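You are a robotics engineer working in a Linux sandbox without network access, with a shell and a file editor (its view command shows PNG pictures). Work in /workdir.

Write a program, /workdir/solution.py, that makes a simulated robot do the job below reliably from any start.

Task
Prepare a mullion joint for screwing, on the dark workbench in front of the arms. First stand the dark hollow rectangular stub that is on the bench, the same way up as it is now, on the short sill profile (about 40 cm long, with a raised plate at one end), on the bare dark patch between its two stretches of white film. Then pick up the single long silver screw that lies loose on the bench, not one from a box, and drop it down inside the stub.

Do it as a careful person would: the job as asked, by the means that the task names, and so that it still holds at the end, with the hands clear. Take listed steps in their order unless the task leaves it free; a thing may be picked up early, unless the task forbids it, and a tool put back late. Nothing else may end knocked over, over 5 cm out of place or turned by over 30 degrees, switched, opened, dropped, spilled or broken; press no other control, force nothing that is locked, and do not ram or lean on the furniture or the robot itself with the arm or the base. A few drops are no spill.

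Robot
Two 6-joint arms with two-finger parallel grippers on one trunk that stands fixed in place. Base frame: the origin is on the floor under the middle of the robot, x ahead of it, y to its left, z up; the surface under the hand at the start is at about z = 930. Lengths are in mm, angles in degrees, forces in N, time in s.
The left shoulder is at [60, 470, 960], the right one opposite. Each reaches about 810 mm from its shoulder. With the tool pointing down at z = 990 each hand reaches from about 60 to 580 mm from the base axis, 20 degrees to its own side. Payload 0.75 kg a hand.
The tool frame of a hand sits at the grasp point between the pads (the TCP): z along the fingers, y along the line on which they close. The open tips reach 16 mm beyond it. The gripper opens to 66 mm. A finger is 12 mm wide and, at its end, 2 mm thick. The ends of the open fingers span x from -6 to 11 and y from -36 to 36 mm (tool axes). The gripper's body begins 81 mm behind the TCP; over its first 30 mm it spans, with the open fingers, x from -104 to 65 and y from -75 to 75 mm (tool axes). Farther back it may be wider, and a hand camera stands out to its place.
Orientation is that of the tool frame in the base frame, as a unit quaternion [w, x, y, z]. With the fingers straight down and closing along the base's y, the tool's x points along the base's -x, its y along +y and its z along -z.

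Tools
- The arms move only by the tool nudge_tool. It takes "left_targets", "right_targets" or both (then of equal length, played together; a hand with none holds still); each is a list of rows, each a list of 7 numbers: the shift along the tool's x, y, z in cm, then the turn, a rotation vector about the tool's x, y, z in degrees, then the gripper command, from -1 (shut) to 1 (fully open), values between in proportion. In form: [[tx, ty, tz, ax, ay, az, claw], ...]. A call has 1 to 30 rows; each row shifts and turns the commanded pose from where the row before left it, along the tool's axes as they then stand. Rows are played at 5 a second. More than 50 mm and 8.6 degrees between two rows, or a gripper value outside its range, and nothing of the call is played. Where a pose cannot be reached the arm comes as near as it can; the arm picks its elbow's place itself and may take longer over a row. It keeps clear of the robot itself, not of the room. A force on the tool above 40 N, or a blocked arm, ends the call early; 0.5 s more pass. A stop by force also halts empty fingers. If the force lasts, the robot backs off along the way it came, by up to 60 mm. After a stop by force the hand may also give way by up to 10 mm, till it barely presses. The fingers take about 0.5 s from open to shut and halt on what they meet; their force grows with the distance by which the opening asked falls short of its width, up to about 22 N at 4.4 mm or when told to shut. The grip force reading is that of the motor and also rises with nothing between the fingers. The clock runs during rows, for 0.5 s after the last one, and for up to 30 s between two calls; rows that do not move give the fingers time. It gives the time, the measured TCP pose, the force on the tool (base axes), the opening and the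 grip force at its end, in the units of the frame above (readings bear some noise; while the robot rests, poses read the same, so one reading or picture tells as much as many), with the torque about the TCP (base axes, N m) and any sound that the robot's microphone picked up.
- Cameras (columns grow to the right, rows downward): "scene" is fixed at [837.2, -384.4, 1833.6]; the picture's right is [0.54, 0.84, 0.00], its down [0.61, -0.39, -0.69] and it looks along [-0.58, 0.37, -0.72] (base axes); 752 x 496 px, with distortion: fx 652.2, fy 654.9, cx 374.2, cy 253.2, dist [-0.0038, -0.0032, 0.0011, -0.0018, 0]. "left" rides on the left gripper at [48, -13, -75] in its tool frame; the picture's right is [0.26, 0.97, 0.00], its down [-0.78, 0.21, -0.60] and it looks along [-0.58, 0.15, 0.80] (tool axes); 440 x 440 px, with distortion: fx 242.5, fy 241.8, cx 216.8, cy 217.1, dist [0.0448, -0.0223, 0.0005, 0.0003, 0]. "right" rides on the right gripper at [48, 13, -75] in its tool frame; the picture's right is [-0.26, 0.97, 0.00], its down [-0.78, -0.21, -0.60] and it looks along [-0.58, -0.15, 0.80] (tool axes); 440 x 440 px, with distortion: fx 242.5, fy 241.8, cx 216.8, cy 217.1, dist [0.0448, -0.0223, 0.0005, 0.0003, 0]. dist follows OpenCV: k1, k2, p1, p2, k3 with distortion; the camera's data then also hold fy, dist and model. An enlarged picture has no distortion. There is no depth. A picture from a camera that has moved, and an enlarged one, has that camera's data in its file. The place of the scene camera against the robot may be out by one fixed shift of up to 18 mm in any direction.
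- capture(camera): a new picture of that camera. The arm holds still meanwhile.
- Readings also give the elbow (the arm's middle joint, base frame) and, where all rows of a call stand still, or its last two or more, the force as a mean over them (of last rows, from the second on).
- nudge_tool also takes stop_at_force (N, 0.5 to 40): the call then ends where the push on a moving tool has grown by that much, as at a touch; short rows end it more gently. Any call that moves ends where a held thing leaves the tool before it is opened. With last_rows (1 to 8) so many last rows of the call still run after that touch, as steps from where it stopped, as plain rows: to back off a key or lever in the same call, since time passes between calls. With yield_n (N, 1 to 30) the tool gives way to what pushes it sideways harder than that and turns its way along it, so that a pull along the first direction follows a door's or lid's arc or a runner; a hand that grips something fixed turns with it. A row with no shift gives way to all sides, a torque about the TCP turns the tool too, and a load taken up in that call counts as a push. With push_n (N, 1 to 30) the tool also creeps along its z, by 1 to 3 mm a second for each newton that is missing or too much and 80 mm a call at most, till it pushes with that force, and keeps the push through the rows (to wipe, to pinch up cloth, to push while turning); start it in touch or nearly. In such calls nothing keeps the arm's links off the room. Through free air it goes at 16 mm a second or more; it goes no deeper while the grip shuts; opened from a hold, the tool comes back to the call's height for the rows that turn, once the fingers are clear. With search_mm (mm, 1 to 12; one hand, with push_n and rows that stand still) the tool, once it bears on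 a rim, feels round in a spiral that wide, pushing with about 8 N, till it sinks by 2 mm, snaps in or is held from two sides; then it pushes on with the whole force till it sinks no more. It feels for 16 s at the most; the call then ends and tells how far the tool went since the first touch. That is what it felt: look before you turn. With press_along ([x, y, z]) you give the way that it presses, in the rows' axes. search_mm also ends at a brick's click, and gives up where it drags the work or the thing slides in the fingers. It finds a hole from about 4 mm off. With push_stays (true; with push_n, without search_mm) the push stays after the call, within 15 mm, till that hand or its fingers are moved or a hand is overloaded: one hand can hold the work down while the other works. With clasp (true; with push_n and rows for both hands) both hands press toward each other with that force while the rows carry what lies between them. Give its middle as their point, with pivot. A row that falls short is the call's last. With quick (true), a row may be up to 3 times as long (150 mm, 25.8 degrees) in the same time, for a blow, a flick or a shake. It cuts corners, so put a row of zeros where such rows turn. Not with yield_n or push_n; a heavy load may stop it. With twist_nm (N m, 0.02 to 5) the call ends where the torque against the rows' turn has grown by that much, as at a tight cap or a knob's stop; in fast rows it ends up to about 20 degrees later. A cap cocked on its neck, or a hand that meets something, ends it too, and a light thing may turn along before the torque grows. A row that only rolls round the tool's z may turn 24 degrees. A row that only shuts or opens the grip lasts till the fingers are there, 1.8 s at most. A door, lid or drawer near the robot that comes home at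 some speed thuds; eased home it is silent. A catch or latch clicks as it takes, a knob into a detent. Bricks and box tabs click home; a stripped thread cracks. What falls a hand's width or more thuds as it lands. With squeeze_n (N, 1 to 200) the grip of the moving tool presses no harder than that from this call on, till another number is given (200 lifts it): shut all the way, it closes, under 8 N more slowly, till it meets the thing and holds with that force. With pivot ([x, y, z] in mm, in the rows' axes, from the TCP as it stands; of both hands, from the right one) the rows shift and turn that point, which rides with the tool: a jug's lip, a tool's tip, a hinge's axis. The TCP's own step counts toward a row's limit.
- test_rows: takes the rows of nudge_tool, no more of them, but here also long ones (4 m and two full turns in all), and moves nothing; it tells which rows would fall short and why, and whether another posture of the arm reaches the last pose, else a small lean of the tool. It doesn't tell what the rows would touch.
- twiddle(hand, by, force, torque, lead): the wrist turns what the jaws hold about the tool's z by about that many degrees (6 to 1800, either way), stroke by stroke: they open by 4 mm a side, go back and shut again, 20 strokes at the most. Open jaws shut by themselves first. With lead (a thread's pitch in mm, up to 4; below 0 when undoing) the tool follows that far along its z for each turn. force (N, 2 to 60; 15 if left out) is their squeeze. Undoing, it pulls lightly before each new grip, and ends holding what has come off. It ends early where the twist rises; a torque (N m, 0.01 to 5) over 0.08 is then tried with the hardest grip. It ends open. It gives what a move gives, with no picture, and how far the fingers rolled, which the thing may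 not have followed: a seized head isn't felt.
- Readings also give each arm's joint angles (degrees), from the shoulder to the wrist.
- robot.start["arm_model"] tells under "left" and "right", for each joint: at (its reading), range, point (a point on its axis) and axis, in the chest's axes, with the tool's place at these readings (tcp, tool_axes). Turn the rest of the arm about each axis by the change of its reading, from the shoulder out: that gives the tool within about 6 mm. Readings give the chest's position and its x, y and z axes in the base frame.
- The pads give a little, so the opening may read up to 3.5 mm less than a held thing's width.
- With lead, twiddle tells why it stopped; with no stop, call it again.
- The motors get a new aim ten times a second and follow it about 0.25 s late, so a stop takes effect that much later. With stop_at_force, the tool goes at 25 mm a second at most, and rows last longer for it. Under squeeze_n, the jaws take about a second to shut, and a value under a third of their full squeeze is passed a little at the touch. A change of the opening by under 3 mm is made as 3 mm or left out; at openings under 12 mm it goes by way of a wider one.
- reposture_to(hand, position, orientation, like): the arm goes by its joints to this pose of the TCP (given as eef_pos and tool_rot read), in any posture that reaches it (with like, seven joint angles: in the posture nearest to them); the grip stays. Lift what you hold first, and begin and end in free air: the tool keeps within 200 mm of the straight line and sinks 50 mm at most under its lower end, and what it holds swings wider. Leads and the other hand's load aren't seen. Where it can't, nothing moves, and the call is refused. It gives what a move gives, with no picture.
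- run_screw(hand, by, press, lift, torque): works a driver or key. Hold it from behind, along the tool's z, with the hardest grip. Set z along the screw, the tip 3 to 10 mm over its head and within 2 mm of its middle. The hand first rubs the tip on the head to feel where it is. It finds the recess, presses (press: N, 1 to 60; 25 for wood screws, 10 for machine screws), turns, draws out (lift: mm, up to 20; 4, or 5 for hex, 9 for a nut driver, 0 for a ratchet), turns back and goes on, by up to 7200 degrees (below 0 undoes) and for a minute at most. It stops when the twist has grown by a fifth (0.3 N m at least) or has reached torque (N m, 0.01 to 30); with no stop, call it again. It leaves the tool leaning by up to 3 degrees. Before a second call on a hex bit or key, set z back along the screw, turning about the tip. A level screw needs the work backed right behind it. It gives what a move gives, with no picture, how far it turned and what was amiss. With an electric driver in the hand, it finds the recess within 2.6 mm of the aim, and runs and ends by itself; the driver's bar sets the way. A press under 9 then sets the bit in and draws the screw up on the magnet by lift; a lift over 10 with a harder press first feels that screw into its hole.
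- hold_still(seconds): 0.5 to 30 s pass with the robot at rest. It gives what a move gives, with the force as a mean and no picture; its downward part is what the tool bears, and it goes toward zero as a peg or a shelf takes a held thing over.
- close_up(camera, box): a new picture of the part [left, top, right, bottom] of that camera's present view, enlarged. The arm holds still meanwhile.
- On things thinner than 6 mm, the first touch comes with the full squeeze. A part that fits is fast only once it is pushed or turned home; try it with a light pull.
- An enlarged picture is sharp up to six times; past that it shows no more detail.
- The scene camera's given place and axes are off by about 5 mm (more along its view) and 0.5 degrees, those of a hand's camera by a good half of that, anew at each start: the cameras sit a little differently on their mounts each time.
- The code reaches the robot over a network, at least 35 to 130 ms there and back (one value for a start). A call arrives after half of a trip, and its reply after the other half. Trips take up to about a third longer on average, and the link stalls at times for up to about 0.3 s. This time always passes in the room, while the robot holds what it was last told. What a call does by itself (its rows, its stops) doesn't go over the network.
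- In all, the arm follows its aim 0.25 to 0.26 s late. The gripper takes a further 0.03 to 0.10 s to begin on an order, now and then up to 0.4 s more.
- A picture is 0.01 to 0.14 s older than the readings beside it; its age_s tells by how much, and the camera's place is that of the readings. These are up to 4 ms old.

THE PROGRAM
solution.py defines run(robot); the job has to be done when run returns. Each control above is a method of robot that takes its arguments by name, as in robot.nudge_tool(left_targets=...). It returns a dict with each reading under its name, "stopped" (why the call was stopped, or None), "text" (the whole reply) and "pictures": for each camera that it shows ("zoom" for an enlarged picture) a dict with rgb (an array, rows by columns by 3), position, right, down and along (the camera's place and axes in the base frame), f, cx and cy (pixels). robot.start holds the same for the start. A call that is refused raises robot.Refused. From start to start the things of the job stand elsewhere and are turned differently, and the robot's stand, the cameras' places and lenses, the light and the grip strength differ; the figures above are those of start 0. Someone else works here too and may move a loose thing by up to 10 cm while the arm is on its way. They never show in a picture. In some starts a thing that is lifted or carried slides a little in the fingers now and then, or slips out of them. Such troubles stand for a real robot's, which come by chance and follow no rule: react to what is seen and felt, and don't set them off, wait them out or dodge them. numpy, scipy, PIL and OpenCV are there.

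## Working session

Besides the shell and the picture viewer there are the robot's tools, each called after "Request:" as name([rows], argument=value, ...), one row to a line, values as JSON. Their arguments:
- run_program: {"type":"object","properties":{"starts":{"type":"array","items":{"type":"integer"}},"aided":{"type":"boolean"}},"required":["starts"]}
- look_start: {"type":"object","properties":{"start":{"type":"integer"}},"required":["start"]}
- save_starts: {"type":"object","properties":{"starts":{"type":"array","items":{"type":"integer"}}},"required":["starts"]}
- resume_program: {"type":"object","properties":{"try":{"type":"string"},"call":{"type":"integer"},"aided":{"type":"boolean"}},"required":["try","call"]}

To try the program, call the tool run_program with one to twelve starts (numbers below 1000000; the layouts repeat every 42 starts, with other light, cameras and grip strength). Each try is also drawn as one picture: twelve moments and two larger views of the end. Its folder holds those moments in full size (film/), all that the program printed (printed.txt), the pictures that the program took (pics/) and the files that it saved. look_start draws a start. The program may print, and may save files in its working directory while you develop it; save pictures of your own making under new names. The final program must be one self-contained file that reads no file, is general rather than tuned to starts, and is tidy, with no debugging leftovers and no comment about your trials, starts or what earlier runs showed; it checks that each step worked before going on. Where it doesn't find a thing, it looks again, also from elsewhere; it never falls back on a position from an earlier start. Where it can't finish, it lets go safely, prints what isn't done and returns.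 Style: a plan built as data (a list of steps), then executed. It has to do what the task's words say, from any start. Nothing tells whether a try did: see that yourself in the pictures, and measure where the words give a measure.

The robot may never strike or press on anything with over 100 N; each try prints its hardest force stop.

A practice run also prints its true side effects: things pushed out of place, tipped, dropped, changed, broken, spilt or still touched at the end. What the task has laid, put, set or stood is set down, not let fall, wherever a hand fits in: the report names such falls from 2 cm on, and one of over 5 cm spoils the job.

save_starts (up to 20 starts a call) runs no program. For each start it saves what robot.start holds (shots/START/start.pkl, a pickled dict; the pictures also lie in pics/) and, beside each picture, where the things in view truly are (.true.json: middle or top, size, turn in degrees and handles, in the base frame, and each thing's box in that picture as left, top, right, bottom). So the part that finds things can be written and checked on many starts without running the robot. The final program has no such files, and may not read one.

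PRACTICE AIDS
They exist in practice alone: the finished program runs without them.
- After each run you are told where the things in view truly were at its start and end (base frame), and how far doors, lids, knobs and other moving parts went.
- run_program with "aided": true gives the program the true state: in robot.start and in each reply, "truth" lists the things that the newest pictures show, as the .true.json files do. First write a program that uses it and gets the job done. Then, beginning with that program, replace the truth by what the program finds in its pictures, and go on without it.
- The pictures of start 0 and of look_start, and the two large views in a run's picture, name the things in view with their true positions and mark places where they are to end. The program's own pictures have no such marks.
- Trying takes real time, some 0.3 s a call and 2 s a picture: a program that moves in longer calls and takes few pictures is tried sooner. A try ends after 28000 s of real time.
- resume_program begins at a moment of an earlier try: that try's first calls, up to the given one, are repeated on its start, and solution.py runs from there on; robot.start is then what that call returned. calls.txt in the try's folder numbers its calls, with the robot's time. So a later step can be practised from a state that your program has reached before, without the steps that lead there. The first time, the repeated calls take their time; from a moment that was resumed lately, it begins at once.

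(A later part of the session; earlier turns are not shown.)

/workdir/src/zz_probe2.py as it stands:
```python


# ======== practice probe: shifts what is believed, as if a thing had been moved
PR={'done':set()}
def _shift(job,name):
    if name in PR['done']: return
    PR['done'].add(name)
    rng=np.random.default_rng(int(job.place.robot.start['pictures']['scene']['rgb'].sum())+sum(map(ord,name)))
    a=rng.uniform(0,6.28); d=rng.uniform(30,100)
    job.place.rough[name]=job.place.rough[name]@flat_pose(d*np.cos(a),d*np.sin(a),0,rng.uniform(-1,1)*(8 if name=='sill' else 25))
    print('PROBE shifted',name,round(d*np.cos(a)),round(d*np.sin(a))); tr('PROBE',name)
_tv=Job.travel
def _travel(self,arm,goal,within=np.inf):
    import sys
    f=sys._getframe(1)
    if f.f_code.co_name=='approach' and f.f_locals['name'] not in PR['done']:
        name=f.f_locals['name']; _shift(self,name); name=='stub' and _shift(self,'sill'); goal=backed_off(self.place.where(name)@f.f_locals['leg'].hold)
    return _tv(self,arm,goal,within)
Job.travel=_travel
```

View /workdir/v/a.png

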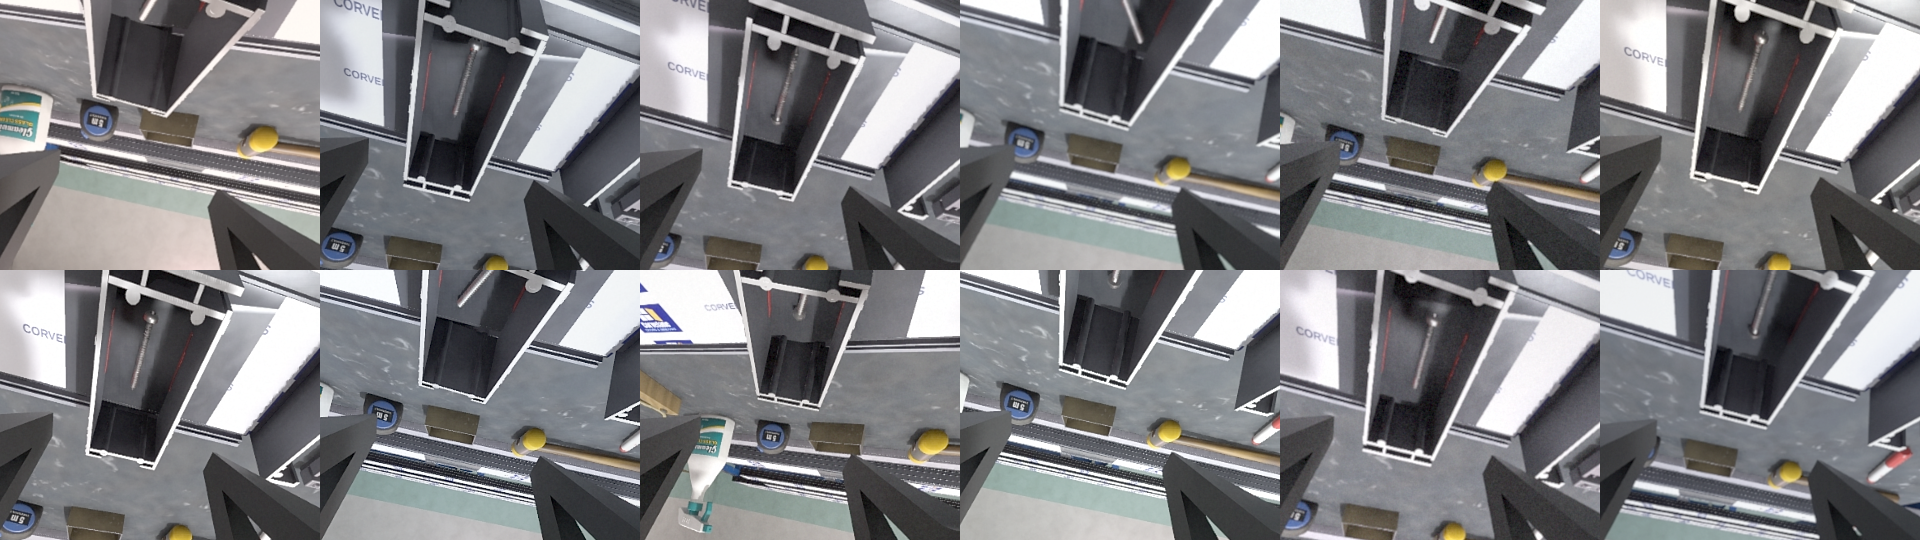

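```bash
cd /workdir && ls && wc -l src/*.py && cat mk.sh
```

```text
cat.py
dev.py
f.py
fing.pkl
fing.py
fing2.py
fing3.pkl
fing3.py
fr.pkl
head.py
lib.py
mk.sh
mont.py
obs.pkl
ok.py
pics
plot.py
runs
s.sh
shots
solution.py
src
src_018
src_024
src_old
start0
t1.py
t10.py
t11.py
t12.py
t13.py
t14.py
t15.py
t16.py
t17.py
t18.py
t19.py
t2.py
t20.py
t21.py
t22.py
t23.py
t24.py
t25.py
t26.py
t27.py
t28.py
t29.py
t3.py
t30.py
t31.py
t32.py
t33.py
t34.py
t35.py
t36.py
t4.py
t5.py
t6.py
t7.py
t8.py
t9.py
tab.py
v
   77 src/a_base.py
  173 src/b_view.py
  207 src/c_find.py
  145 src/d_kin.py
  173 src/e_arm.py
  200 src/f_world.py
  133 src/g_plan.py
  320 src/h_job.py
   83 src/z_trace.py
   24 src/zz_probe.py
   19 src/zz_probe2.py
 1554 total
#!/bin/bash
cd /workdir
cat src/[a-h]_*.py > solution.py
[ "$1" != final ] && cat src/z_trace.py >> solution.py
[ "$1" = probe ] && cat src/zz_probe.py >> solution.py
[ "$1" = probe2 ] && cat src/zz_probe2.py >> solution.py
python -c "import ast;ast.parse(open('solution.py').read())"; python -m pyflakes solution.py 2>/dev/null | head
wc -l solution.py
```

```bash
cd /workdir && cat src/a_base.py src/b_view.py src/c_find.py
```

```text
"""Stands the mullion stub on the sill's bare patch and drops the long screw into it.

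Lengths are in mm and angles in degrees. A pose is a 4 x 4 matrix in the base frame.
"""
from collections import Counter, namedtuple
from contextlib import suppress
from copy import copy
from itertools import product

import cv2
import numpy as np
from numpy.linalg import inv as inverse, norm as length
from scipy.spatial.transform import Rotation

# ---------------------------------------------------------------- geometry


def pose(position=(0, 0, 0), rotation=np.eye(3)):
    matrix = np.eye(4)
    matrix[:3, :3], matrix[:3, 3] = rotation, position
    return matrix


def turn(vector):
    """Rotation matrix of a rotation vector."""
    return cv2.Rodrigues(np.radians(np.asarray(vector, float)))[0]


def motion(numbers):
    """Pose of a shift followed by a rotation vector."""
    return pose(numbers[:3], turn(numbers[3:]))


def gap(start, end):
    """The motion from one pose to another, in the axes of the first."""
    step = inverse(start) @ end
    return np.r_[step[:3, 3], np.degrees(Rotation.from_matrix(step[:3, :3]).as_rotvec())]


def flat_pose(x, y, z, yaw):
    return pose((x, y, z), turn((0, 0, yaw)))


def raised(matrix, height):
    return pose((0, 0, height)) @ matrix


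def yaw_of(matrix):
    return np.degrees(np.arctan2(matrix[1, 0], matrix[0, 0]))


def wrap(angle, period=360):
    return (angle + period / 2) % period - period / 2


def apply(matrix, points):
    """Points moved by a pose, or by each of a stack of poses."""
    return np.asarray(points, float) @ np.swapaxes(matrix[..., :3, :3], -1, -2) + matrix[..., None, :3, 3]


def box_points(low, high, spacing=1000):
    """Points on the faces of a box; only its corners unless a spacing is given."""
    ticks = [np.linspace(a, b, 1 + int(np.ceil((b - a) / spacing))) for a, b in zip(low, high)]
    points = np.array(list(product(*ticks)))
    return points[((points == low) | (points == high)).any(axis=1)]


def box_distance(points, low, high):
    """Distance of points from a box, below zero inside it."""
    beyond = np.maximum(np.subtract(low, points), np.subtract(points, high))
    return length(np.maximum(beyond, 0), axis=-1) + np.minimum(beyond.max(axis=-1), 0)


def slope_of(function, numbers):
    """The Jacobian of a function, with one column for each number."""
    value = function(numbers)
    return np.array([function(numbers + 0.01 * unit) - value for unit in np.eye(len(numbers))]).T / 0.01


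# ---------------------------------------------------------------- pictures


def camera_pose(picture):
    axes = np.array([picture["right"], picture["down"], picture["along"]], float).T
    return pose(picture["position"], Rotation.from_matrix(axes).as_matrix())


def blur(image, sigma):
    return cv2.GaussianBlur(image, (0, 0), sigma)


def lookup(image, pixels):
    """Bilinear samples of an image at an array of pixels; 0 outside it."""
    if pixels.ndim == 2:
        return lookup(image, pixels[None])[0]
    grid = np.clip(pixels, -9999, 9999).astype(np.float32)
    return cv2.remap(image, grid[..., 0], grid[..., 1], cv2.INTER_LINEAR)


class View:
    """An undistorted picture, where it was taken from, and which pixels are usable."""

    def __init__(self, camera, picture):
        self.camera = camera
        self.pose = self.told = camera_pose(picture)
        self.focal = np.array([picture["f"], picture.get("fy", picture["f"])], float)
        self.centre = np.array([picture["cx"], picture["cy"]], float)
        rgb = blur(np.asarray(picture["rgb"], np.float32), 0.6)
        self.clear = np.ones(rgb.shape[:2], np.float32)
        if picture.get("dist") is not None:
            lens = np.diag([*self.focal, 1.0])
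            lens[:2, 2] = self.centre
            maps = cv2.initUndistortRectifyMap(lens, np.array(picture["dist"], float), None, lens,
                                               self.clear.shape[::-1], cv2.CV_32FC1)
            rgb = cv2.remap(rgb, *maps, cv2.INTER_CUBIC, borderMode=cv2.BORDER_REPLICATE)
            self.clear = cv2.remap(self.clear, *maps, cv2.INTER_NEAREST)
        self.gray = rgb.mean(axis=2)
        self.redness = (rgb[..., 0] - rgb[..., 1:].max(axis=2)) / (np.abs(rgb[..., 0]) + 30)

    def project(self, points):
        local = (np.asarray(points, float) - self.pose[:3, 3]) @ self.pose[:3, :3]
        return local[..., :2] / np.maximum(local[..., 2:], 1e-3) * self.focal + self.centre

    def scale(self, point):
        """Pixels to the mm at that point."""
        return self.focal[0] / length(self.pose[:3, 3] - point)

    def sees(self, points):
        return lookup(self.clear, self.project(points)) > 0.99

    def within(self, frame):
        """This view with its pose given in another frame."""
        view = copy(self)
        view.pose = inverse(frame) @ self.pose
        return view

    def without(self, shapes):
        """This view with the outlines of convex sets of points marked as unusable."""
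        view = copy(self)
        view.clear = self.clear.copy()
        for points in shapes:
            ahead = points[(points - self.pose[:3, 3]) @ self.pose[:3, 2] > 5]
            if len(ahead) >= 3:
                hull = cv2.convexHull(np.clip(self.project(ahead), -9999, 9999).astype(np.int32))
                cv2.fillConvexPoly(view.clear, hull, 0)
                cv2.polylines(view.clear, [hull], True, 0, 5)
        return view

    def from_above(self, image, area, z, step):
        """The level plane at z inside area (x0, y0, x1, y1): columns along x, rows along y."""
        x, y = np.meshgrid(np.arange(area[0], area[2], step), np.arange(area[1], area[3], step))
        pixels = self.project(np.stack([x, y, np.full(x.shape, z)], axis=-1))
        return lookup(image, pixels), lookup(self.clear, pixels) > 0.99


Sighting = namedtuple("Sighting", "relative noise seen agrees")


class Outline:
    """Points along a thing's straight edges.

    A line is (start, end, across, width). With a width it is a bright stripe; with none
    it is a step that gets brighter in the direction `across`.
    """

    def __init__(self, lines, spacing):
        rows = []
        for number, (start, end, across, width) in enumerate(lines):
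            start, end = np.array(start, float), np.array(end, float)
            count = max(2, round(length(end - start) / spacing))
            for share in (np.arange(count) + 0.5) / count:
                rows.append([*(start + share * (end - start)),
                             *((end - start) / length(end - start)), *across, width, number])
        rows = np.array(rows)
        self.points, self.along, self.across = rows[:, 0:3], rows[:, 3:6], rows[:, 6:9]
        self.width, self.line = rows[:, 9], rows[:, 10].astype(int)

    def pixels(self, view, where, shift=0):
        return view.project(apply(where, self.points + shift))

    def measure(self, view, where, reach):
        """Per point: the edge's normal in the picture, how far off it was found, and its contrast."""
        pixels = self.pixels(view, where)
        along = self.pixels(view, where, self.along) - pixels
        normal = along[:, ::-1] * (1, -1) / (length(along, axis=1, keepdims=True) + 1e-9)
        scale = np.sum((self.pixels(view, where, self.across) - pixels) * normal, axis=1)
        normal *= np.where(scale < 0, -1, 1)[:, None]
        half = np.where(self.width > 0, np.maximum(np.abs(scale) * self.width / 2, 1.1), 0)[:, None]
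        offsets = np.linspace(-reach, reach, 1 + 2 * int(min(4 * reach, 20 + reach)))

        def profile(image, shift):
            return lookup(image, pixels[:, None] + (offsets + shift)[..., None] * normal[:, None])

        rise = np.maximum(profile(view.gray, 1 - half) - profile(view.gray, -1 - half), 0)
        fall = np.maximum(profile(view.gray, half - 1) - profile(view.gray, half + 1), 0)
        response = np.where(half > 0, np.sqrt(rise * fall), rise)
        usable = np.minimum(profile(view.clear, -1 - half), profile(view.clear, half + 1)) > 0.99
        best = np.argmax(response * usable * (1 - 0.5 * (offsets / reach) ** 2), axis=1)
        contrast = response[np.arange(len(best)), best]
        return normal, offsets[best], np.where(usable[:, len(offsets) // 2], contrast, np.nan)

    def slope(self, view, place, numbers, normal):
        return slope_of(lambda n: np.sum(self.pixels(view, place(n)) * normal, axis=1), numbers)

    def fit(self, view, place, numbers, reach):
        """Adjusts the numbers of place(numbers) -> pose, each about 1 in size, to the picture."""
        for reach in [*np.geomspace(max(reach, 2), 2, 8), 2, 2]:
            normal, offset, contrast = self.measure(view, place(numbers), reach)
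            contrast = np.nan_to_num(contrast)
            if np.count_nonzero(contrast) < 12:
                break
            weight = np.minimum(contrast / np.median(contrast[contrast > 0]), 1) ** 2
            slope, change = self.slope(view, place, numbers, normal), np.zeros(len(numbers))
            for scale in (reach, 0.5 * reach, 0.25 * reach):
                trust = weight / (1 + ((offset - slope @ change) / scale) ** 2) ** 2 / (0.1 + scale ** 2)
                change = np.linalg.solve((slope.T * trust) @ slope + np.eye(len(numbers)),
                                         (slope.T * trust) @ offset - numbers)
            numbers = numbers + change
        return numbers

    def sighting(self, view, where, least_contrast):
        """Which points are in view, which lie on their edges, and how well they fix the pose."""
        normal, offset, contrast = self.measure(view, where, 3)
        agrees = (np.abs(offset) <= 1) & (np.nan_to_num(contrast) > least_contrast)
        slope = self.slope(view, lambda n: where @ motion(n), np.zeros(6), normal)[agrees]
        relative = inverse(view.pose) @ where
        depth = np.r_[0.004 * inverse(relative)[:3, 3], 0, 0, 0]
        noise = (inverse(slope.T @ slope / 2 + 1e-4 * np.eye(6))
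                 + np.diag([0.5, 0.5, 0.5, 0.2, 0.2, 0.2]) ** 2 + np.outer(depth, depth))
        return Sighting(relative, noise, ~np.isnan(contrast), agrees)

    def sight(self, view, guess, doubt):
        """The best sighting near a guessed pose whose error has the covariance `doubt`."""
        root = np.linalg.cholesky(doubt)

        def place(numbers):
            return guess @ motion(root @ numbers)

        normal = self.measure(view, guess, 1)[0]
        spread = np.median(length(self.slope(view, place, np.zeros(6), normal), axis=1))
        fits = [self.fit(view, place, np.zeros(6), min(share * spread, 60)) for share in (2.5, 1.2, 0.4)]
        return max((self.sighting(view, place(numbers), 12) for numbers in fits), key=support)


def support(sighting):
    return sighting.agrees.sum() - 0.25 * sighting.seen.sum()


def agreement(sighting):
    return sighting.agrees.sum() / max(sighting.seen.sum(), 1)


# ---------------------------------------------------------------- the things of the job

BENCH = 930.0
SILL_TOP = BENCH + 45
WORK_AREA = (200, -520, 850, 620)

# The sill's frame lies on top, amid the bare patch, with x toward the plate.
PATCH = (59.5, 48.0)
FILM_SPANS = ((-321.0, -PATCH[0]), (PATCH[0], 97.0))
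SILL_BOX = ((-322, -63, -45), (135, 63, 0))
PLATE_BOX = ((97, -63, 0), (135, 63, 52))
# The bench between the sill and its front edge: along the sill, and away from it.
NEAR_BENCH = (-600, 50, 600, 285)

# The stub's frame lies amid its upper cut face, with x along it.
STUB_HEIGHT, STUB_WIDTH = 50.0, 54.0
STUB_BOX = ((-58.5, -27, -STUB_HEIGHT), (58.5, 27, 0))
BORE_BOX = ((-48, -24, -2 * STUB_HEIGHT), (44, 24, STUB_HEIGHT))
# How far it can slide down between the fingers and still be held.
MOST_SLIDE = 33.0

# A stub on its side or upside down is a thing of its own. Its frame lies amid the upper face, with y
# toward the side that it has to be rolled onto.
STUB_STATES = {"stub", "fallen stub"}
FALLEN_BOX = ((-58.5, -STUB_HEIGHT / 2, -STUB_WIDTH), (58.5, STUB_HEIGHT / 2, 0))
# Each long wall has a red mark round the edge of its foot.
MARK_LENGTH, MARK_OFFSET, MARK_REDNESS = 41.0, 22.0, 0.18

# The screw's frame lies amid its shaft, with x along it.
SCREW_LENGTH, SCREW_WIDTH, SCREW_LEVEL = 54.0, 4.8, 3.5
SCREW_BOX = ((-27, -4.5, -SCREW_LEVEL), (27, 4.5, 4.5))


def stripe(x0, y0, x1, y1, width):
    return (x0, y0, 0), (x1, y1, 0), (0, 1, 0) if y0 == y1 else (1, 0, 0), width


def border(x0, y0, x1, y1, brighter):
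    return (x0, y0, 0), (x1, y1, 0), (*brighter, 0), 0


# The first three lines are end walls.
RIM = Outline([stripe(-51.9, -10, -51.9, 10, 2.3), stripe(48.1, -9, 48.1, 9, 2.3),
               stripe(57.6, -26, 57.6, 26, 2.8)]
              + [line for s in (1, -1) for line in (
                  stripe(-58, 25.8 * s, 50, 25.8 * s, 2.3), stripe(-58.1, 15.3 * s, -58.1, 23.4 * s, 2.0),
                  stripe(-51.9, 18.3 * s, -51.9, 23.4 * s, 2.3), stripe(48.1, 18.3 * s, 48.1, 23.4 * s, 2.3))],
              2.0)

# The first three lines run across the sill: the two ends of the bare patch, and the film's far end.
FILM = Outline([border(x, -46, x, 46, (side, 0))
                for x, side in ((-PATCH[0], -1), (PATCH[0], 1), (FILM_SPANS[0][0], 1))]
               + [border(x0 + 2, PATCH[1] * s, x1 - 2, PATCH[1] * s, (0, -s))
                  for x0, x1 in FILM_SPANS for s in (1, -1)], 4.0)


def area_round(point, radius):
    return point[0] - radius, point[1] - radius, point[0] + radius, point[1] + radius


def best_matches(feature, template, yaws, area, z, step, count):
    """The level poses at which a square template, drawn along x, best fits a view from above."""
    middle = ((len(template) - 1) / 2,) * 2
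    scores = np.array([cv2.filter2D(
        feature.astype(np.float32), -1,
        cv2.warpAffine(template.astype(np.float32), cv2.getRotationMatrix2D(middle, -yaw, 1), template.shape),
        borderType=cv2.BORDER_CONSTANT) for yaw in yaws])
    score, found = scores.max(axis=0), []
    while len(found) < count and score.max() > 0:
        row, column = np.unravel_index(np.argmax(score), score.shape)
        found.append(flat_pose(area[0] + column * step, area[1] + row * step, z,
                               yaws[np.argmax(scores[:, row, column])]))
        cv2.circle(score, (int(column), int(row)), int(22 / step), 0, -1)
    return found


def stub_guesses(view, area, z, yaws=range(0, 180, 6)):
    """Places that show thin bright lines laid out like the stub's cut face."""
    size = 2 * int(1.5 + 4 * view.focal[0] / max(view.pose[2, 3] - z, 60)) + 1
    thin = cv2.morphologyEx(view.gray, cv2.MORPH_TOPHAT, np.ones((size, size), np.uint8))
    lines, clear = view.from_above(np.clip(thin / 70, 0, 1), area, z, 1)
    template = np.zeros((81, 81))
    for x, y, _ in np.vstack([RIM.points, -RIM.points]):
        template[round(40 + y / 2), round(40 + x / 2)] = 1
    return best_matches(blur(lines * clear, 0.8)[::2, ::2], blur(template, 1.2) - blur(template, 4),
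                        yaws, area, z, 2, 3)


def leaning_stub_guesses(view, near_side):
    """The same for a stub with one end up on the sill's edge, given a frame on that side of the sill."""
    slopes = [near_side @ pose((0, SILL_BOX[1][1], SILL_TOP - BENCH), turn((-tilt, 0, 0))) for tilt in (25, 45, 65)]
    return [slope @ guess for slope in slopes
            for guess in stub_guesses(view.within(slope), (-400, -100, 400, 120), STUB_HEIGHT, range(42, 139, 6))]


def both_ways(guesses):
    return guesses + [guess @ flat_pose(0, 0, 0, 180) for guess in guesses]


def fallen_stubs_in(view, area):
    """(score, pose) of red marks like the one at the stub's foot, by how dark the slot at the wall's end is."""
    top = BENCH + STUB_WIDTH
    redness, clear = view.from_above(view.redness, area, top, 1)
    x, y = np.meshgrid(np.arange(-66, 67), np.arange(-18, 19))
    found = []
    red = np.uint8((redness > MARK_REDNESS) & clear)
    for blob in cv2.findContours(red, cv2.RETR_EXTERNAL, cv2.CHAIN_APPROX_SIMPLE)[0]:
        middle, size, yaw = cv2.minAreaRect(blob)
        if -5 < max(size) - MARK_LENGTH < 9 and min(size) < 14:
            for mark in both_ways([flat_pose(*np.add(area[:2], middle), top, yaw + 90 * (size[0] < size[1]))]):
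                where = mark @ pose((0, -MARK_OFFSET, 0))
                shade = np.log(np.abs(lookup(view.gray, view.project(apply(where, np.dstack([x, y, 0 * x]))))) + 15)
                dips = np.median(np.minimum(shade[:, :-10], shade[:, 10:]) - shade[:, 5:-5], axis=0)
                found.append((max(*dips[:16], *dips[-16:]), where))
    return found


def sill_guesses(view, area, z):
    """Places that show a long and a short bright stretch with a dark one between them."""
    gray, clear = view.from_above(view.gray, area, z, 3)
    if not clear.any():
        return []
    bright = (np.clip(gray / (np.median(gray[clear]) + 1) - 1, 0, 0.7) - 0.3) * clear
    x, y = np.meshgrid(*[np.arange(-360, 361, 6)] * 2)
    within = np.abs(y) < PATCH[1]
    template = -0.6 * ((np.abs(y) < PATCH[1] + 30) & (x > -350) & (x < 125))
    template[within & (np.abs(x) < PATCH[0])] = -1.5
    for (x0, x1), weight in zip(FILM_SPANS, (1, 2.5)):
        template[within & (x > x0) & (x < x1)] = weight
    guesses = best_matches(blur(bright, 0.8)[::2, ::2], template, range(0, 360, 5), area, z, 6, 3)
    return guesses + [guess @ flat_pose(sum(FILM_SPANS[0]), 0, 0, 180) for guess in guesses]


def shows_rim(sighting):
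    return sighting.seen.mean() > 0.4 and agreement(sighting) > 0.8


def shows_rim_squarely(sighting):
    """Whether it shows the rim from in front and with an end wall, unlike the rails along the sill."""
    camera = inverse(sighting.relative)[:3, 3]
    return shows_rim(sighting) and camera[2] > 0.5 * length(camera) and sighting.agrees[RIM.line < 3].sum() >= 8


def shows_most_of_rim(sighting):
    """Whether it shows enough to keep track of the rim, which fades where the film lies behind it."""
    return shows_rim(sighting) or agreement(sighting) > 0.55 and sighting.agrees[RIM.line < 3].sum() >= 16


def shows_foot(view, sighting):
    """Whether the cut face that was sighted is the one with the red marks."""
    marks = [(x, y, 0) for x, y in product(range(-15, 16, 3), (-25.8, 25.8))]
    return lookup(view.redness, view.project(apply(view.pose @ sighting.relative, marks))).mean() > MARK_REDNESS


def shows_film(sighting):
    return sighting.agrees.sum() > 45 and agreement(sighting) > 0.85


def film_ends_in(sighting):
    return {end for end in (0, 1, 2) if sighting.agrees[FILM.line == end].sum() >= 7}


def shows_patch(sighting):
    return shows_film(sighting) and film_ends_in(sighting) >= {0, 1}


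def shows_two_ends(sighting):
    """Whether it fixes the sill's place, provided that it is known which way round the sill lies."""
    return shows_film(sighting) and len(film_ends_in(sighting)) >= 2


def screws_in(view, area, z):
    """(score, pose) of lone bars of sharp, fine texture that are as long as the screw."""
    scale = view.scale(((area[0] + area[2]) / 2, (area[1] + area[3]) / 2, z))
    shade = np.log(np.maximum(view.gray, 0) + 15)
    fine = np.abs(blur(shade, max(0.3, 0.3 * scale)) - blur(shade, max(1.0, 1.5 * scale)))
    rough, clear = view.from_above(blur(fine, max(0.5, 0.8 * scale)), area, z, 1)
    if not clear.any():
        return []
    rough = np.clip((rough - 2 * np.median(rough[clear])) / 0.06, 0, 1) * clear
    along, across = np.meshgrid(np.arange(-42, 43), np.arange(-42, 43))
    shaft = (np.abs(along) <= 22) & (np.abs(across) <= 2)
    flanks = (np.abs(along) <= 26) & (np.abs(np.abs(across) - 11) <= 2)
    ends = (np.abs(np.abs(along) - 38) <= 3) & (np.abs(across) <= 3)
    near = (np.abs(along) <= 35) & (np.abs(across) <= 7)
    template = shaft / shaft.sum() - flanks / flanks.sum() - ends / ends.sum()

    def cut_out(image, where):
        points = apply(where, np.stack([along, across, 0 * along], axis=-1))
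        return lookup(image.astype(np.float32), points[..., :2] - area[:2])

    found = []
    for where in best_matches(rough[::2, ::2], template[::2, ::2], range(0, 180, 6), area, z, 2, 4):
        for _ in range(3):
            weight = (cut_out(rough, where) * near) ** 2 + 1e-9
            tilt, offset = np.polyfit(along[near], across[near], 1, w=np.sqrt(weight[near]))
            filled = np.minimum(weight.sum(axis=0) / 2, 1)
            where = where @ flat_pose(np.average(along[0], weights=filled), offset, 0,
                                      np.degrees(np.arctan(tilt)))
        texture = cut_out(rough + 0.3 * ~clear, where)
        thirds = np.array_split(texture[shaft].reshape(5, -1).mean(axis=0), 3)
        score = min(third.mean() for third in thirds) - texture[flanks].mean() - texture[ends].mean()
        if abs(filled.sum() - SCREW_LENGTH - 2) < 10:
            found.append((score, where))
    return sorted(found, key=lambda entry: -entry[0])
```

```bash
cd /workdir && cat src/d_kin.py src/e_arm.py
```

```text
# ---------------------------------------------------------------- the hand and its reach

DOWN = np.diag([-1.0, 1.0, -1.0])
WIDE_OPEN = 66.0

# A finger's cuts from its tip to its slide: z, least x, most x, thickness.
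FINGER = np.array([(16.5, -3, 7, 2.5), (6, -6, 11, 5), (-10, -13, 16, 11), (-30, -21, 24, 17),
                   (-50, -27, 31, 24), (-75, -25, 25, 24)], float)
HAND_BODY = np.vstack([box_points((-32, -76, -105), (32, 76, -75), 26),
                       box_points((35, -30, -105), (66, 30, -68), 20),
                       box_points((-104, -24, -135), (-50, 24, -95), 30)])

# The dark outline of the open fingers, as a hand's camera sees it.
FINGER_EDGES = Outline([line for s in (1, -1) for line in (
    ((5.5, 33.8 * s, 16.5), (-2.0, 33.8 * s, 16.5), (0, -s, 1), 0),
    ((-3.0, 33.8 * s, 16.5), (-16.3, 37.4 * s, -21.4), (-1, -0.5 * s, 0), 0),
    ((7.0, 35.7 * s, 16.5), (12.5, 48.4 * s, -11.4), (1, 0, 0.3), 0))], 1.5)


def facing(yaw, lean=0.0, roll=0.0):
    """Tool axes: fingers down, then rolled sideways and leant toward the heading `yaw`."""
    return turn((0, 0, yaw)) @ turn((0, -lean, 0)) @ turn((roll, 0, 0)) @ DOWN


def angles_of(tool):
    return Rotation.from_matrix(tool[:3, :3] @ DOWN).as_euler("ZYX", degrees=True) * (1, -1, 1)


def finger_points(opening, side, margin=0):
    """Points on one finger in the tool frame."""
    depths = np.r_[FINGER[0, 0] + margin, np.arange(10, -76, -8.5)]
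    low, high, thick = (np.interp(-depths, -FINGER[:, 0], FINGER[:, k]) for k in (1, 2, 3))
    return np.array([(x, side * (opening / 2 + y), z) for z, x0, x1, y1 in zip(depths, low, high, thick)
                     for x in (x0 - margin, (x0 + x1) / 2, x1 + margin) for y in (-margin, y1 + margin)])


def hand_points(opening):
    return np.vstack([finger_points(opening, 1), finger_points(opening, -1), HAND_BODY])


class Linkage:
    """The arm's six joints: base, shoulder, elbow, forearm roll, wrist bend and wrist roll."""

    def __init__(self, model, chest):
        points = np.array(model["point"], float)
        self.shoulder = points[1] + chest
        self.upper, self.fore = length(points[3] - points[1]), length(points[5] - points[3])
        self.hand = length(np.array(model["tcp"]) - points[5])

    def heading(self, point):
        return np.degrees(np.arctan2(point[1] - self.shoulder[1], point[0] - self.shoulder[0]))

    def wrist(self, tool):
        """The wrist's place, from the shoulder."""
        return tool[..., :3, 3] - self.hand * tool[..., :3, 2] - self.shoulder

    def spare(self, tool):
        """How much farther the wrist could still go out."""
        return self.upper + self.fore - length(self.wrist(tool), axis=-1)

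    def stretched(self, tool):
        """Whether the upper arm points nearly at the hand."""
        x, y, z = np.moveaxis(tool[..., :3, 3] - self.shoulder, -1, 0)
        return np.degrees(np.arctan2(np.hypot(x, y), z)) - self.joints(tool)[..., 1] < 39

    def never_sinking(self, tools):
        """Joint angles along the poses, raised so that shoulder and elbow only ever turn upward."""
        joints, tools = self.joints(tools), tools.copy()
        joints[:, 1:3] = np.minimum.accumulate(joints[:, 1:3])
        tools[:, :3, 3] += [self.wrist(self.tool(angles)) for angles in joints] - self.wrist(tools)
        return self.joints(tools)

    def tool(self, joints):
        base, shoulder, elbow, roll, bend, spin = joints
        return (pose(self.shoulder, turn((0, 0, base)) @ turn((0, shoulder, 0)))
                @ pose((0, 0, self.upper), turn((0, elbow, 0)))
                @ pose((0, 0, self.fore), turn((0, 0, roll)) @ turn((0, bend, 0)) @ turn((0, 0, spin)))
                @ pose((0, 0, self.hand)))

    def joints(self, tool):
        """The joint angles for a tool pose, or for each of a stack of them."""
        x, y, z = np.moveaxis(self.wrist(tool), -1, 0)
        cosine = (x * x + y * y + z * z - self.upper ** 2 - self.fore ** 2) / (2 * self.upper * self.fore)
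        base, elbow = np.arctan2(y, x), np.arccos(np.clip(cosine, -1, 1))
        shoulder = np.arctan2(np.hypot(x, y), z) - np.arctan2(self.fore * np.sin(elbow),
                                                              self.upper + self.fore * np.cos(elbow))
        side = np.stack([-np.sin(base), np.cos(base), 0 * base], axis=-1)
        out, up = np.sin(shoulder + elbow), np.cos(shoulder + elbow)
        forearm = np.stack([out * np.cos(base), out * np.sin(base), up], axis=-1)
        rest = np.stack([np.cross(side, forearm), side, forearm], axis=-2) @ tool[..., :3, :3]
        return np.degrees(np.stack([base, shoulder, elbow, np.arctan2(rest[..., 1, 2], rest[..., 0, 2]),
                                    np.arccos(np.clip(rest[..., 2, 2], -1, 1)),
                                    np.arctan2(rest[..., 2, 1], -rest[..., 2, 0])], axis=-1))


# ---------------------------------------------------------------- what is known, and how surely


class Belief:
    """A Kalman filter over all that the pictures measure.

    An arm has the errors of its six joint readings and the shift of its camera. The scene
    camera, the sill and the stub each have the motion from a rough pose to the true one.
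    """

    ARM = (1.2, 0.7, 0.8, 3.0, 2.0, 2.5, 3.0, 3.0, 3.5)
    LEVEL, TIPPED = (100, 100, 0, 0, 0, 30), (100, 100, 100, 30, 30, 30)
    SPREADS = {"left": ARM, "right": ARM, "scene": (10, 10, 10, 0.5, 0.5, 0.5), "sill": LEVEL, "stub": LEVEL}
    MOST_SURPRISE = 30

    def __init__(self):
        sizes = [len(spread) for spread in self.SPREADS.values()]
        self.slots = {name: slice(end - size, end) for name, size, end in zip(self.SPREADS, sizes, np.cumsum(sizes))}
        self.mean = np.zeros(sum(sizes))
        self.covariance = np.diag(np.concatenate(list(self.SPREADS.values())) ** 2)

    def parts(self, numbers=None):
        return {name: (self.mean if numbers is None else numbers)[slot] for name, slot in self.slots.items()}

    def forget(self, name, spread):
        slot = self.slots[name]
        self.mean[slot] = self.covariance[slot, :] = self.covariance[:, slot] = 0
        self.covariance[slot, slot] = np.diag(spread) ** 2

    def doubt(self, function):
        """The covariance of function(parts)."""
        slope = slope_of(lambda numbers: function(self.parts(numbers)), self.mean)
        return slope @ self.covariance @ slope.T

    def learn(self, misfit, noise):
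        """Takes in that misfit(parts) is zero but for noise, unless that is too unlikely."""
        mean = self.mean
        for _ in range(2):
            slope = slope_of(lambda numbers: misfit(self.parts(numbers)), mean)
            surprise = misfit(self.parts(mean)) + slope @ (self.mean - mean)
            trust = inverse(slope @ self.covariance @ slope.T + noise)
            gain = self.covariance @ slope.T @ trust
            mean = self.mean - gain @ surprise
        if surprise @ trust @ surprise > self.MOST_SURPRISE:
            return False
        keep = np.eye(len(mean)) - gain @ slope
        self.mean, self.covariance = mean, keep @ self.covariance @ keep.T + gain @ noise @ gain.T
        return True


# ---------------------------------------------------------------- moving an arm


class Setback(Exception):
    """Something did not go as it should; the step is begun again with a fresh look."""


def backed_off(tool, share=1.0):
    """The pose from which the hand comes in to a tool pose, or a share of the way to it."""
    return raised(tool, 45 * share) @ pose((0, 0, -35 * share))


class Arm:
    """Moves the hand to true poses, allowing for its readings' errors and its joints' friction."""

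    LONGEST_ROW = (45.0, 8.0)
    LIMITS = ((-165, -80, 8, -170, 8, -170), (165, 77, 160, 170, 121, 170))
    NO_LOAD = np.empty((0, 3))

    def __init__(self, robot, side, belief):
        self.robot, self.side, self.belief = robot, side, belief
        self.linkage = Linkage(robot.start["arm_model"][side], robot.start["chest position"])
        self.read(robot.start)
        self.mount = inverse(self.reading) @ camera_pose(robot.start["pictures"][side])
        self.aim, self.grip, self.load = self.reading, WIDE_OPEN, self.NO_LOAD
        self.target = self.linkage.joints(self.reading)
        self.way = np.ones(6, int)
        self.learnt_lag = np.zeros((3, 6))
        self.misses = 0

    def read(self, reply):
        w, x, y, z = reply[f"{self.side}_tool_rot"]
        self.reading = pose(reply[f"{self.side}_eef_pos"], Rotation.from_quat([x, y, z, w]).as_matrix())
        self.opening = reply[f"{self.side}_opening"]

    def tool(self, reading=None, parts=None):
        """Where the hand truly is at a reading."""
        joints = self.linkage.joints(self.reading if reading is None else reading)
        return self.linkage.tool(joints + (parts or self.belief.parts())[self.side][:6])

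    def points(self):
        return np.vstack([hand_points(max(self.opening, self.grip)), self.load])

    def strain(self, tools):
        """How awkward each pose is for the joints; infinite where they should not go."""
        spare = self.linkage.spare(tools)
        roll, bend, spin = np.moveaxis(np.abs(self.linkage.joints(tools))[..., 3:], -1, 0)
        tight = 22 / np.maximum(spare, 1)
        cost = 2 * tight + tight ** 3 + (roll / 80) ** 2 + (spin / 100) ** 2 + np.maximum(40 - bend, 0) / 8
        possible = (spare > 7) & (bend > 20) & (bend < 120) & (roll < 150) & (spin < 160)
        return np.where(possible, cost, np.inf)

    def path(self, start, goal, pace):
        """Poses about `pace` apart; the wrist keeps within reach and never rolls past its ends."""
        def numbers(tool):
            wrist = self.linkage.wrist(tool)
            yaw, lean, roll = angles_of(tool)
            heading = np.degrees(np.arctan2(wrist[1], wrist[0]))
            return np.array([*wrist[:2], tool[2, 3], heading + wrap(yaw - heading), lean, roll])

        first, last = numbers(start), numbers(goal)
        count = max(length(goal[:3, 3] - start[:3, 3]), 5 * length((last - first)[3:])) / pace
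        poses, reach = [], self.linkage.upper + self.linkage.fore - 4
        for x, y, z, *angles in np.linspace(first, last, int(count) + 2)[1:]:
            tool = pose((0, 0, z), facing(*angles))
            height = self.linkage.wrist(tool)[2]
            within = min(1, np.sqrt(max(reach ** 2 - height ** 2, 0)) / np.hypot(x, y))
            tool[:2, 3] = self.linkage.shoulder[:2] + within * np.array([x, y]) + self.linkage.hand * tool[:2, 2]
            poses.append(tool)
        return poses

    def over_the_top(self, poses):
        """The path with its far part reshaped: shoulder and elbow turn up together, then down together.

        Where they turn against each other in a stretched arm, their friction reads as a blow.
        """
        poses = np.array([self.tool(), *poses])
        far = np.flatnonzero(self.linkage.stretched(poses))
        if not len(far):
            return poses[1:]
        first, last = max(far[0] - 1, 0), min(far[-1] + 1, len(poses) - 1)
        top = first + np.argmin(self.linkage.joints(poses[first:last + 1])[:, 2])
        keys = [*self.linkage.never_sinking(poses[[*range(first, top), top, top]]),
                *self.linkage.never_sinking(poses[[*range(last, top, -1), top, top]])[::-1]]
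        arc = [self.linkage.tool(joints) for a, b in zip(keys, keys[1:])
               for joints in np.linspace(a, b, 2 + int(np.abs((b - a)[1:3] / (1.2, 2.4)).max()))[1:]]
        return [*poses[1:first + 1], *arc, *poses[last + 1:]]

    def above(self, tool, height):
        """The pose that far over another; for a stretched arm, on the swing of its shoulder."""
        wrist = self.linkage.wrist(tool)
        slant = -0.8 * self.linkage.stretched(tool) * wrist[2] * wrist[:2] / length(wrist[:2]) ** 2
        return pose(height * np.r_[slant, 1]) @ tool

    def lag(self):
        """How far each joint comes to rest from its aim, moving the way it now does."""
        reach = length(self.linkage.wrist(self.linkage.tool(self.target))[:2])
        sag = np.array([0, 0.0012 * reach, 0.25, 0, 0, 0])
        friction = np.array([0.12, 0.0025 * reach, 0.45, 0.2, 0.2, 0.25])
        return sag - self.way * friction + self.learnt_lag[self.way, range(6)]

    def rows_to(self, aim):
        whole = gap(self.aim, aim)
        count = int(max(length(whole[:3]) / self.LONGEST_ROW[0], length(whole[3:]) / self.LONGEST_ROW[1])) + 1
        stations = [self.aim @ motion(whole * k / count) for k in range(count + 1)]
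        self.aim = aim
        return [[*map(float, gap(a, b) / (10, 10, 10, 1, 1, 1)), 2 * self.grip / WIDE_OPEN - 1]
                for a, b in zip(stations, stations[1:])]

    def play(self, rows):
        for first in range(0, len(rows), 30):
            reply = self.robot.nudge_tool(**{f"{self.side}_targets": rows[first:first + 30]})
            self.read(reply)
            if reply["stopped"] or "out of reach" in reply["text"]:
                self.aim, self.target = self.reading, self.linkage.joints(self.reading)
                raise Setback(reply["stopped"] or f"the {self.side} hand could not reach a pose")
        if length(gap(self.aim, self.reading)[:3]) > 70:
            self.aim, self.target = self.reading, self.linkage.joints(self.reading)
            raise Setback(f"the {self.side} hand did not follow")

    def follow(self, poses, turn_back=True):
        """Plays poses with each joint's aim led ahead by its lag."""
        rows, settled = [], self.target
        for tool in poses:
            self.target = np.clip(self.linkage.joints(tool) - self.belief.parts()[self.side][:6], *self.LIMITS)
            step = self.target - settled
            if self.linkage.stretched(tool):
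                step[1:3] = step[1] + step[2] / 2
            moves = turn_back & (np.abs(step) > 0.1)
            self.way = np.where(moves, np.sign(step), self.way).astype(int)
            settled = np.where(moves, self.target, settled)
            rows += self.rows_to(self.linkage.tool(self.target - self.lag()))
        self.play(rows)

    def move(self, poses, within=np.inf):
        """Follows poses through free air, then corrects till the last is met that closely."""
        for _ in range(5):
            self.target = self.linkage.joints(self.reading)
            self.follow(self.over_the_top(poses))
            error = np.clip(self.linkage.joints(self.reading) - self.target, -1.5, 1.5)
            self.learnt_lag += 0.3 * error
            self.learnt_lag[self.way, range(6)] += 0.3 * error
            poses = poses[-1:]
            if length((self.tool()[:3, 3] - poses[0][:3, 3]) * (1, 1, 0.4)) < within:
                return

    def move_to(self, goal, pace, within=np.inf):
        self.move(self.path(self.tool(), goal, pace), within)

    def touch_down(self, goal):
        """Sinks by small steps till the hand stays behind; tells how far above `goal` that was.

        A touch that comes early has to be the firmer, since a joint may just have stuck.
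        """
        height = self.tool()[2, 3] - goal[2, 3]
        for wanted in np.arange(height - 4, -32, -4):
            self.follow([self.above(goal, wanted)])
            before, height = height, self.tool()[2, 3] - goal[2, 3]
            if before - height < 1 and height - wanted > (8 if height < 9 else 12):
                self.follow([self.above(goal, height - 2)], turn_back=False)
                return height
        raise Setback("the hand met nothing on its way down")

    def set_grip(self, opening):
        if opening != self.grip:
            self.grip = opening
            try:
                self.play(self.rows_to(self.aim))
            except Setback:
                # A stop halts the fingers and eases the hand, after which they can finish.
                self.play(self.rows_to(self.aim))
```

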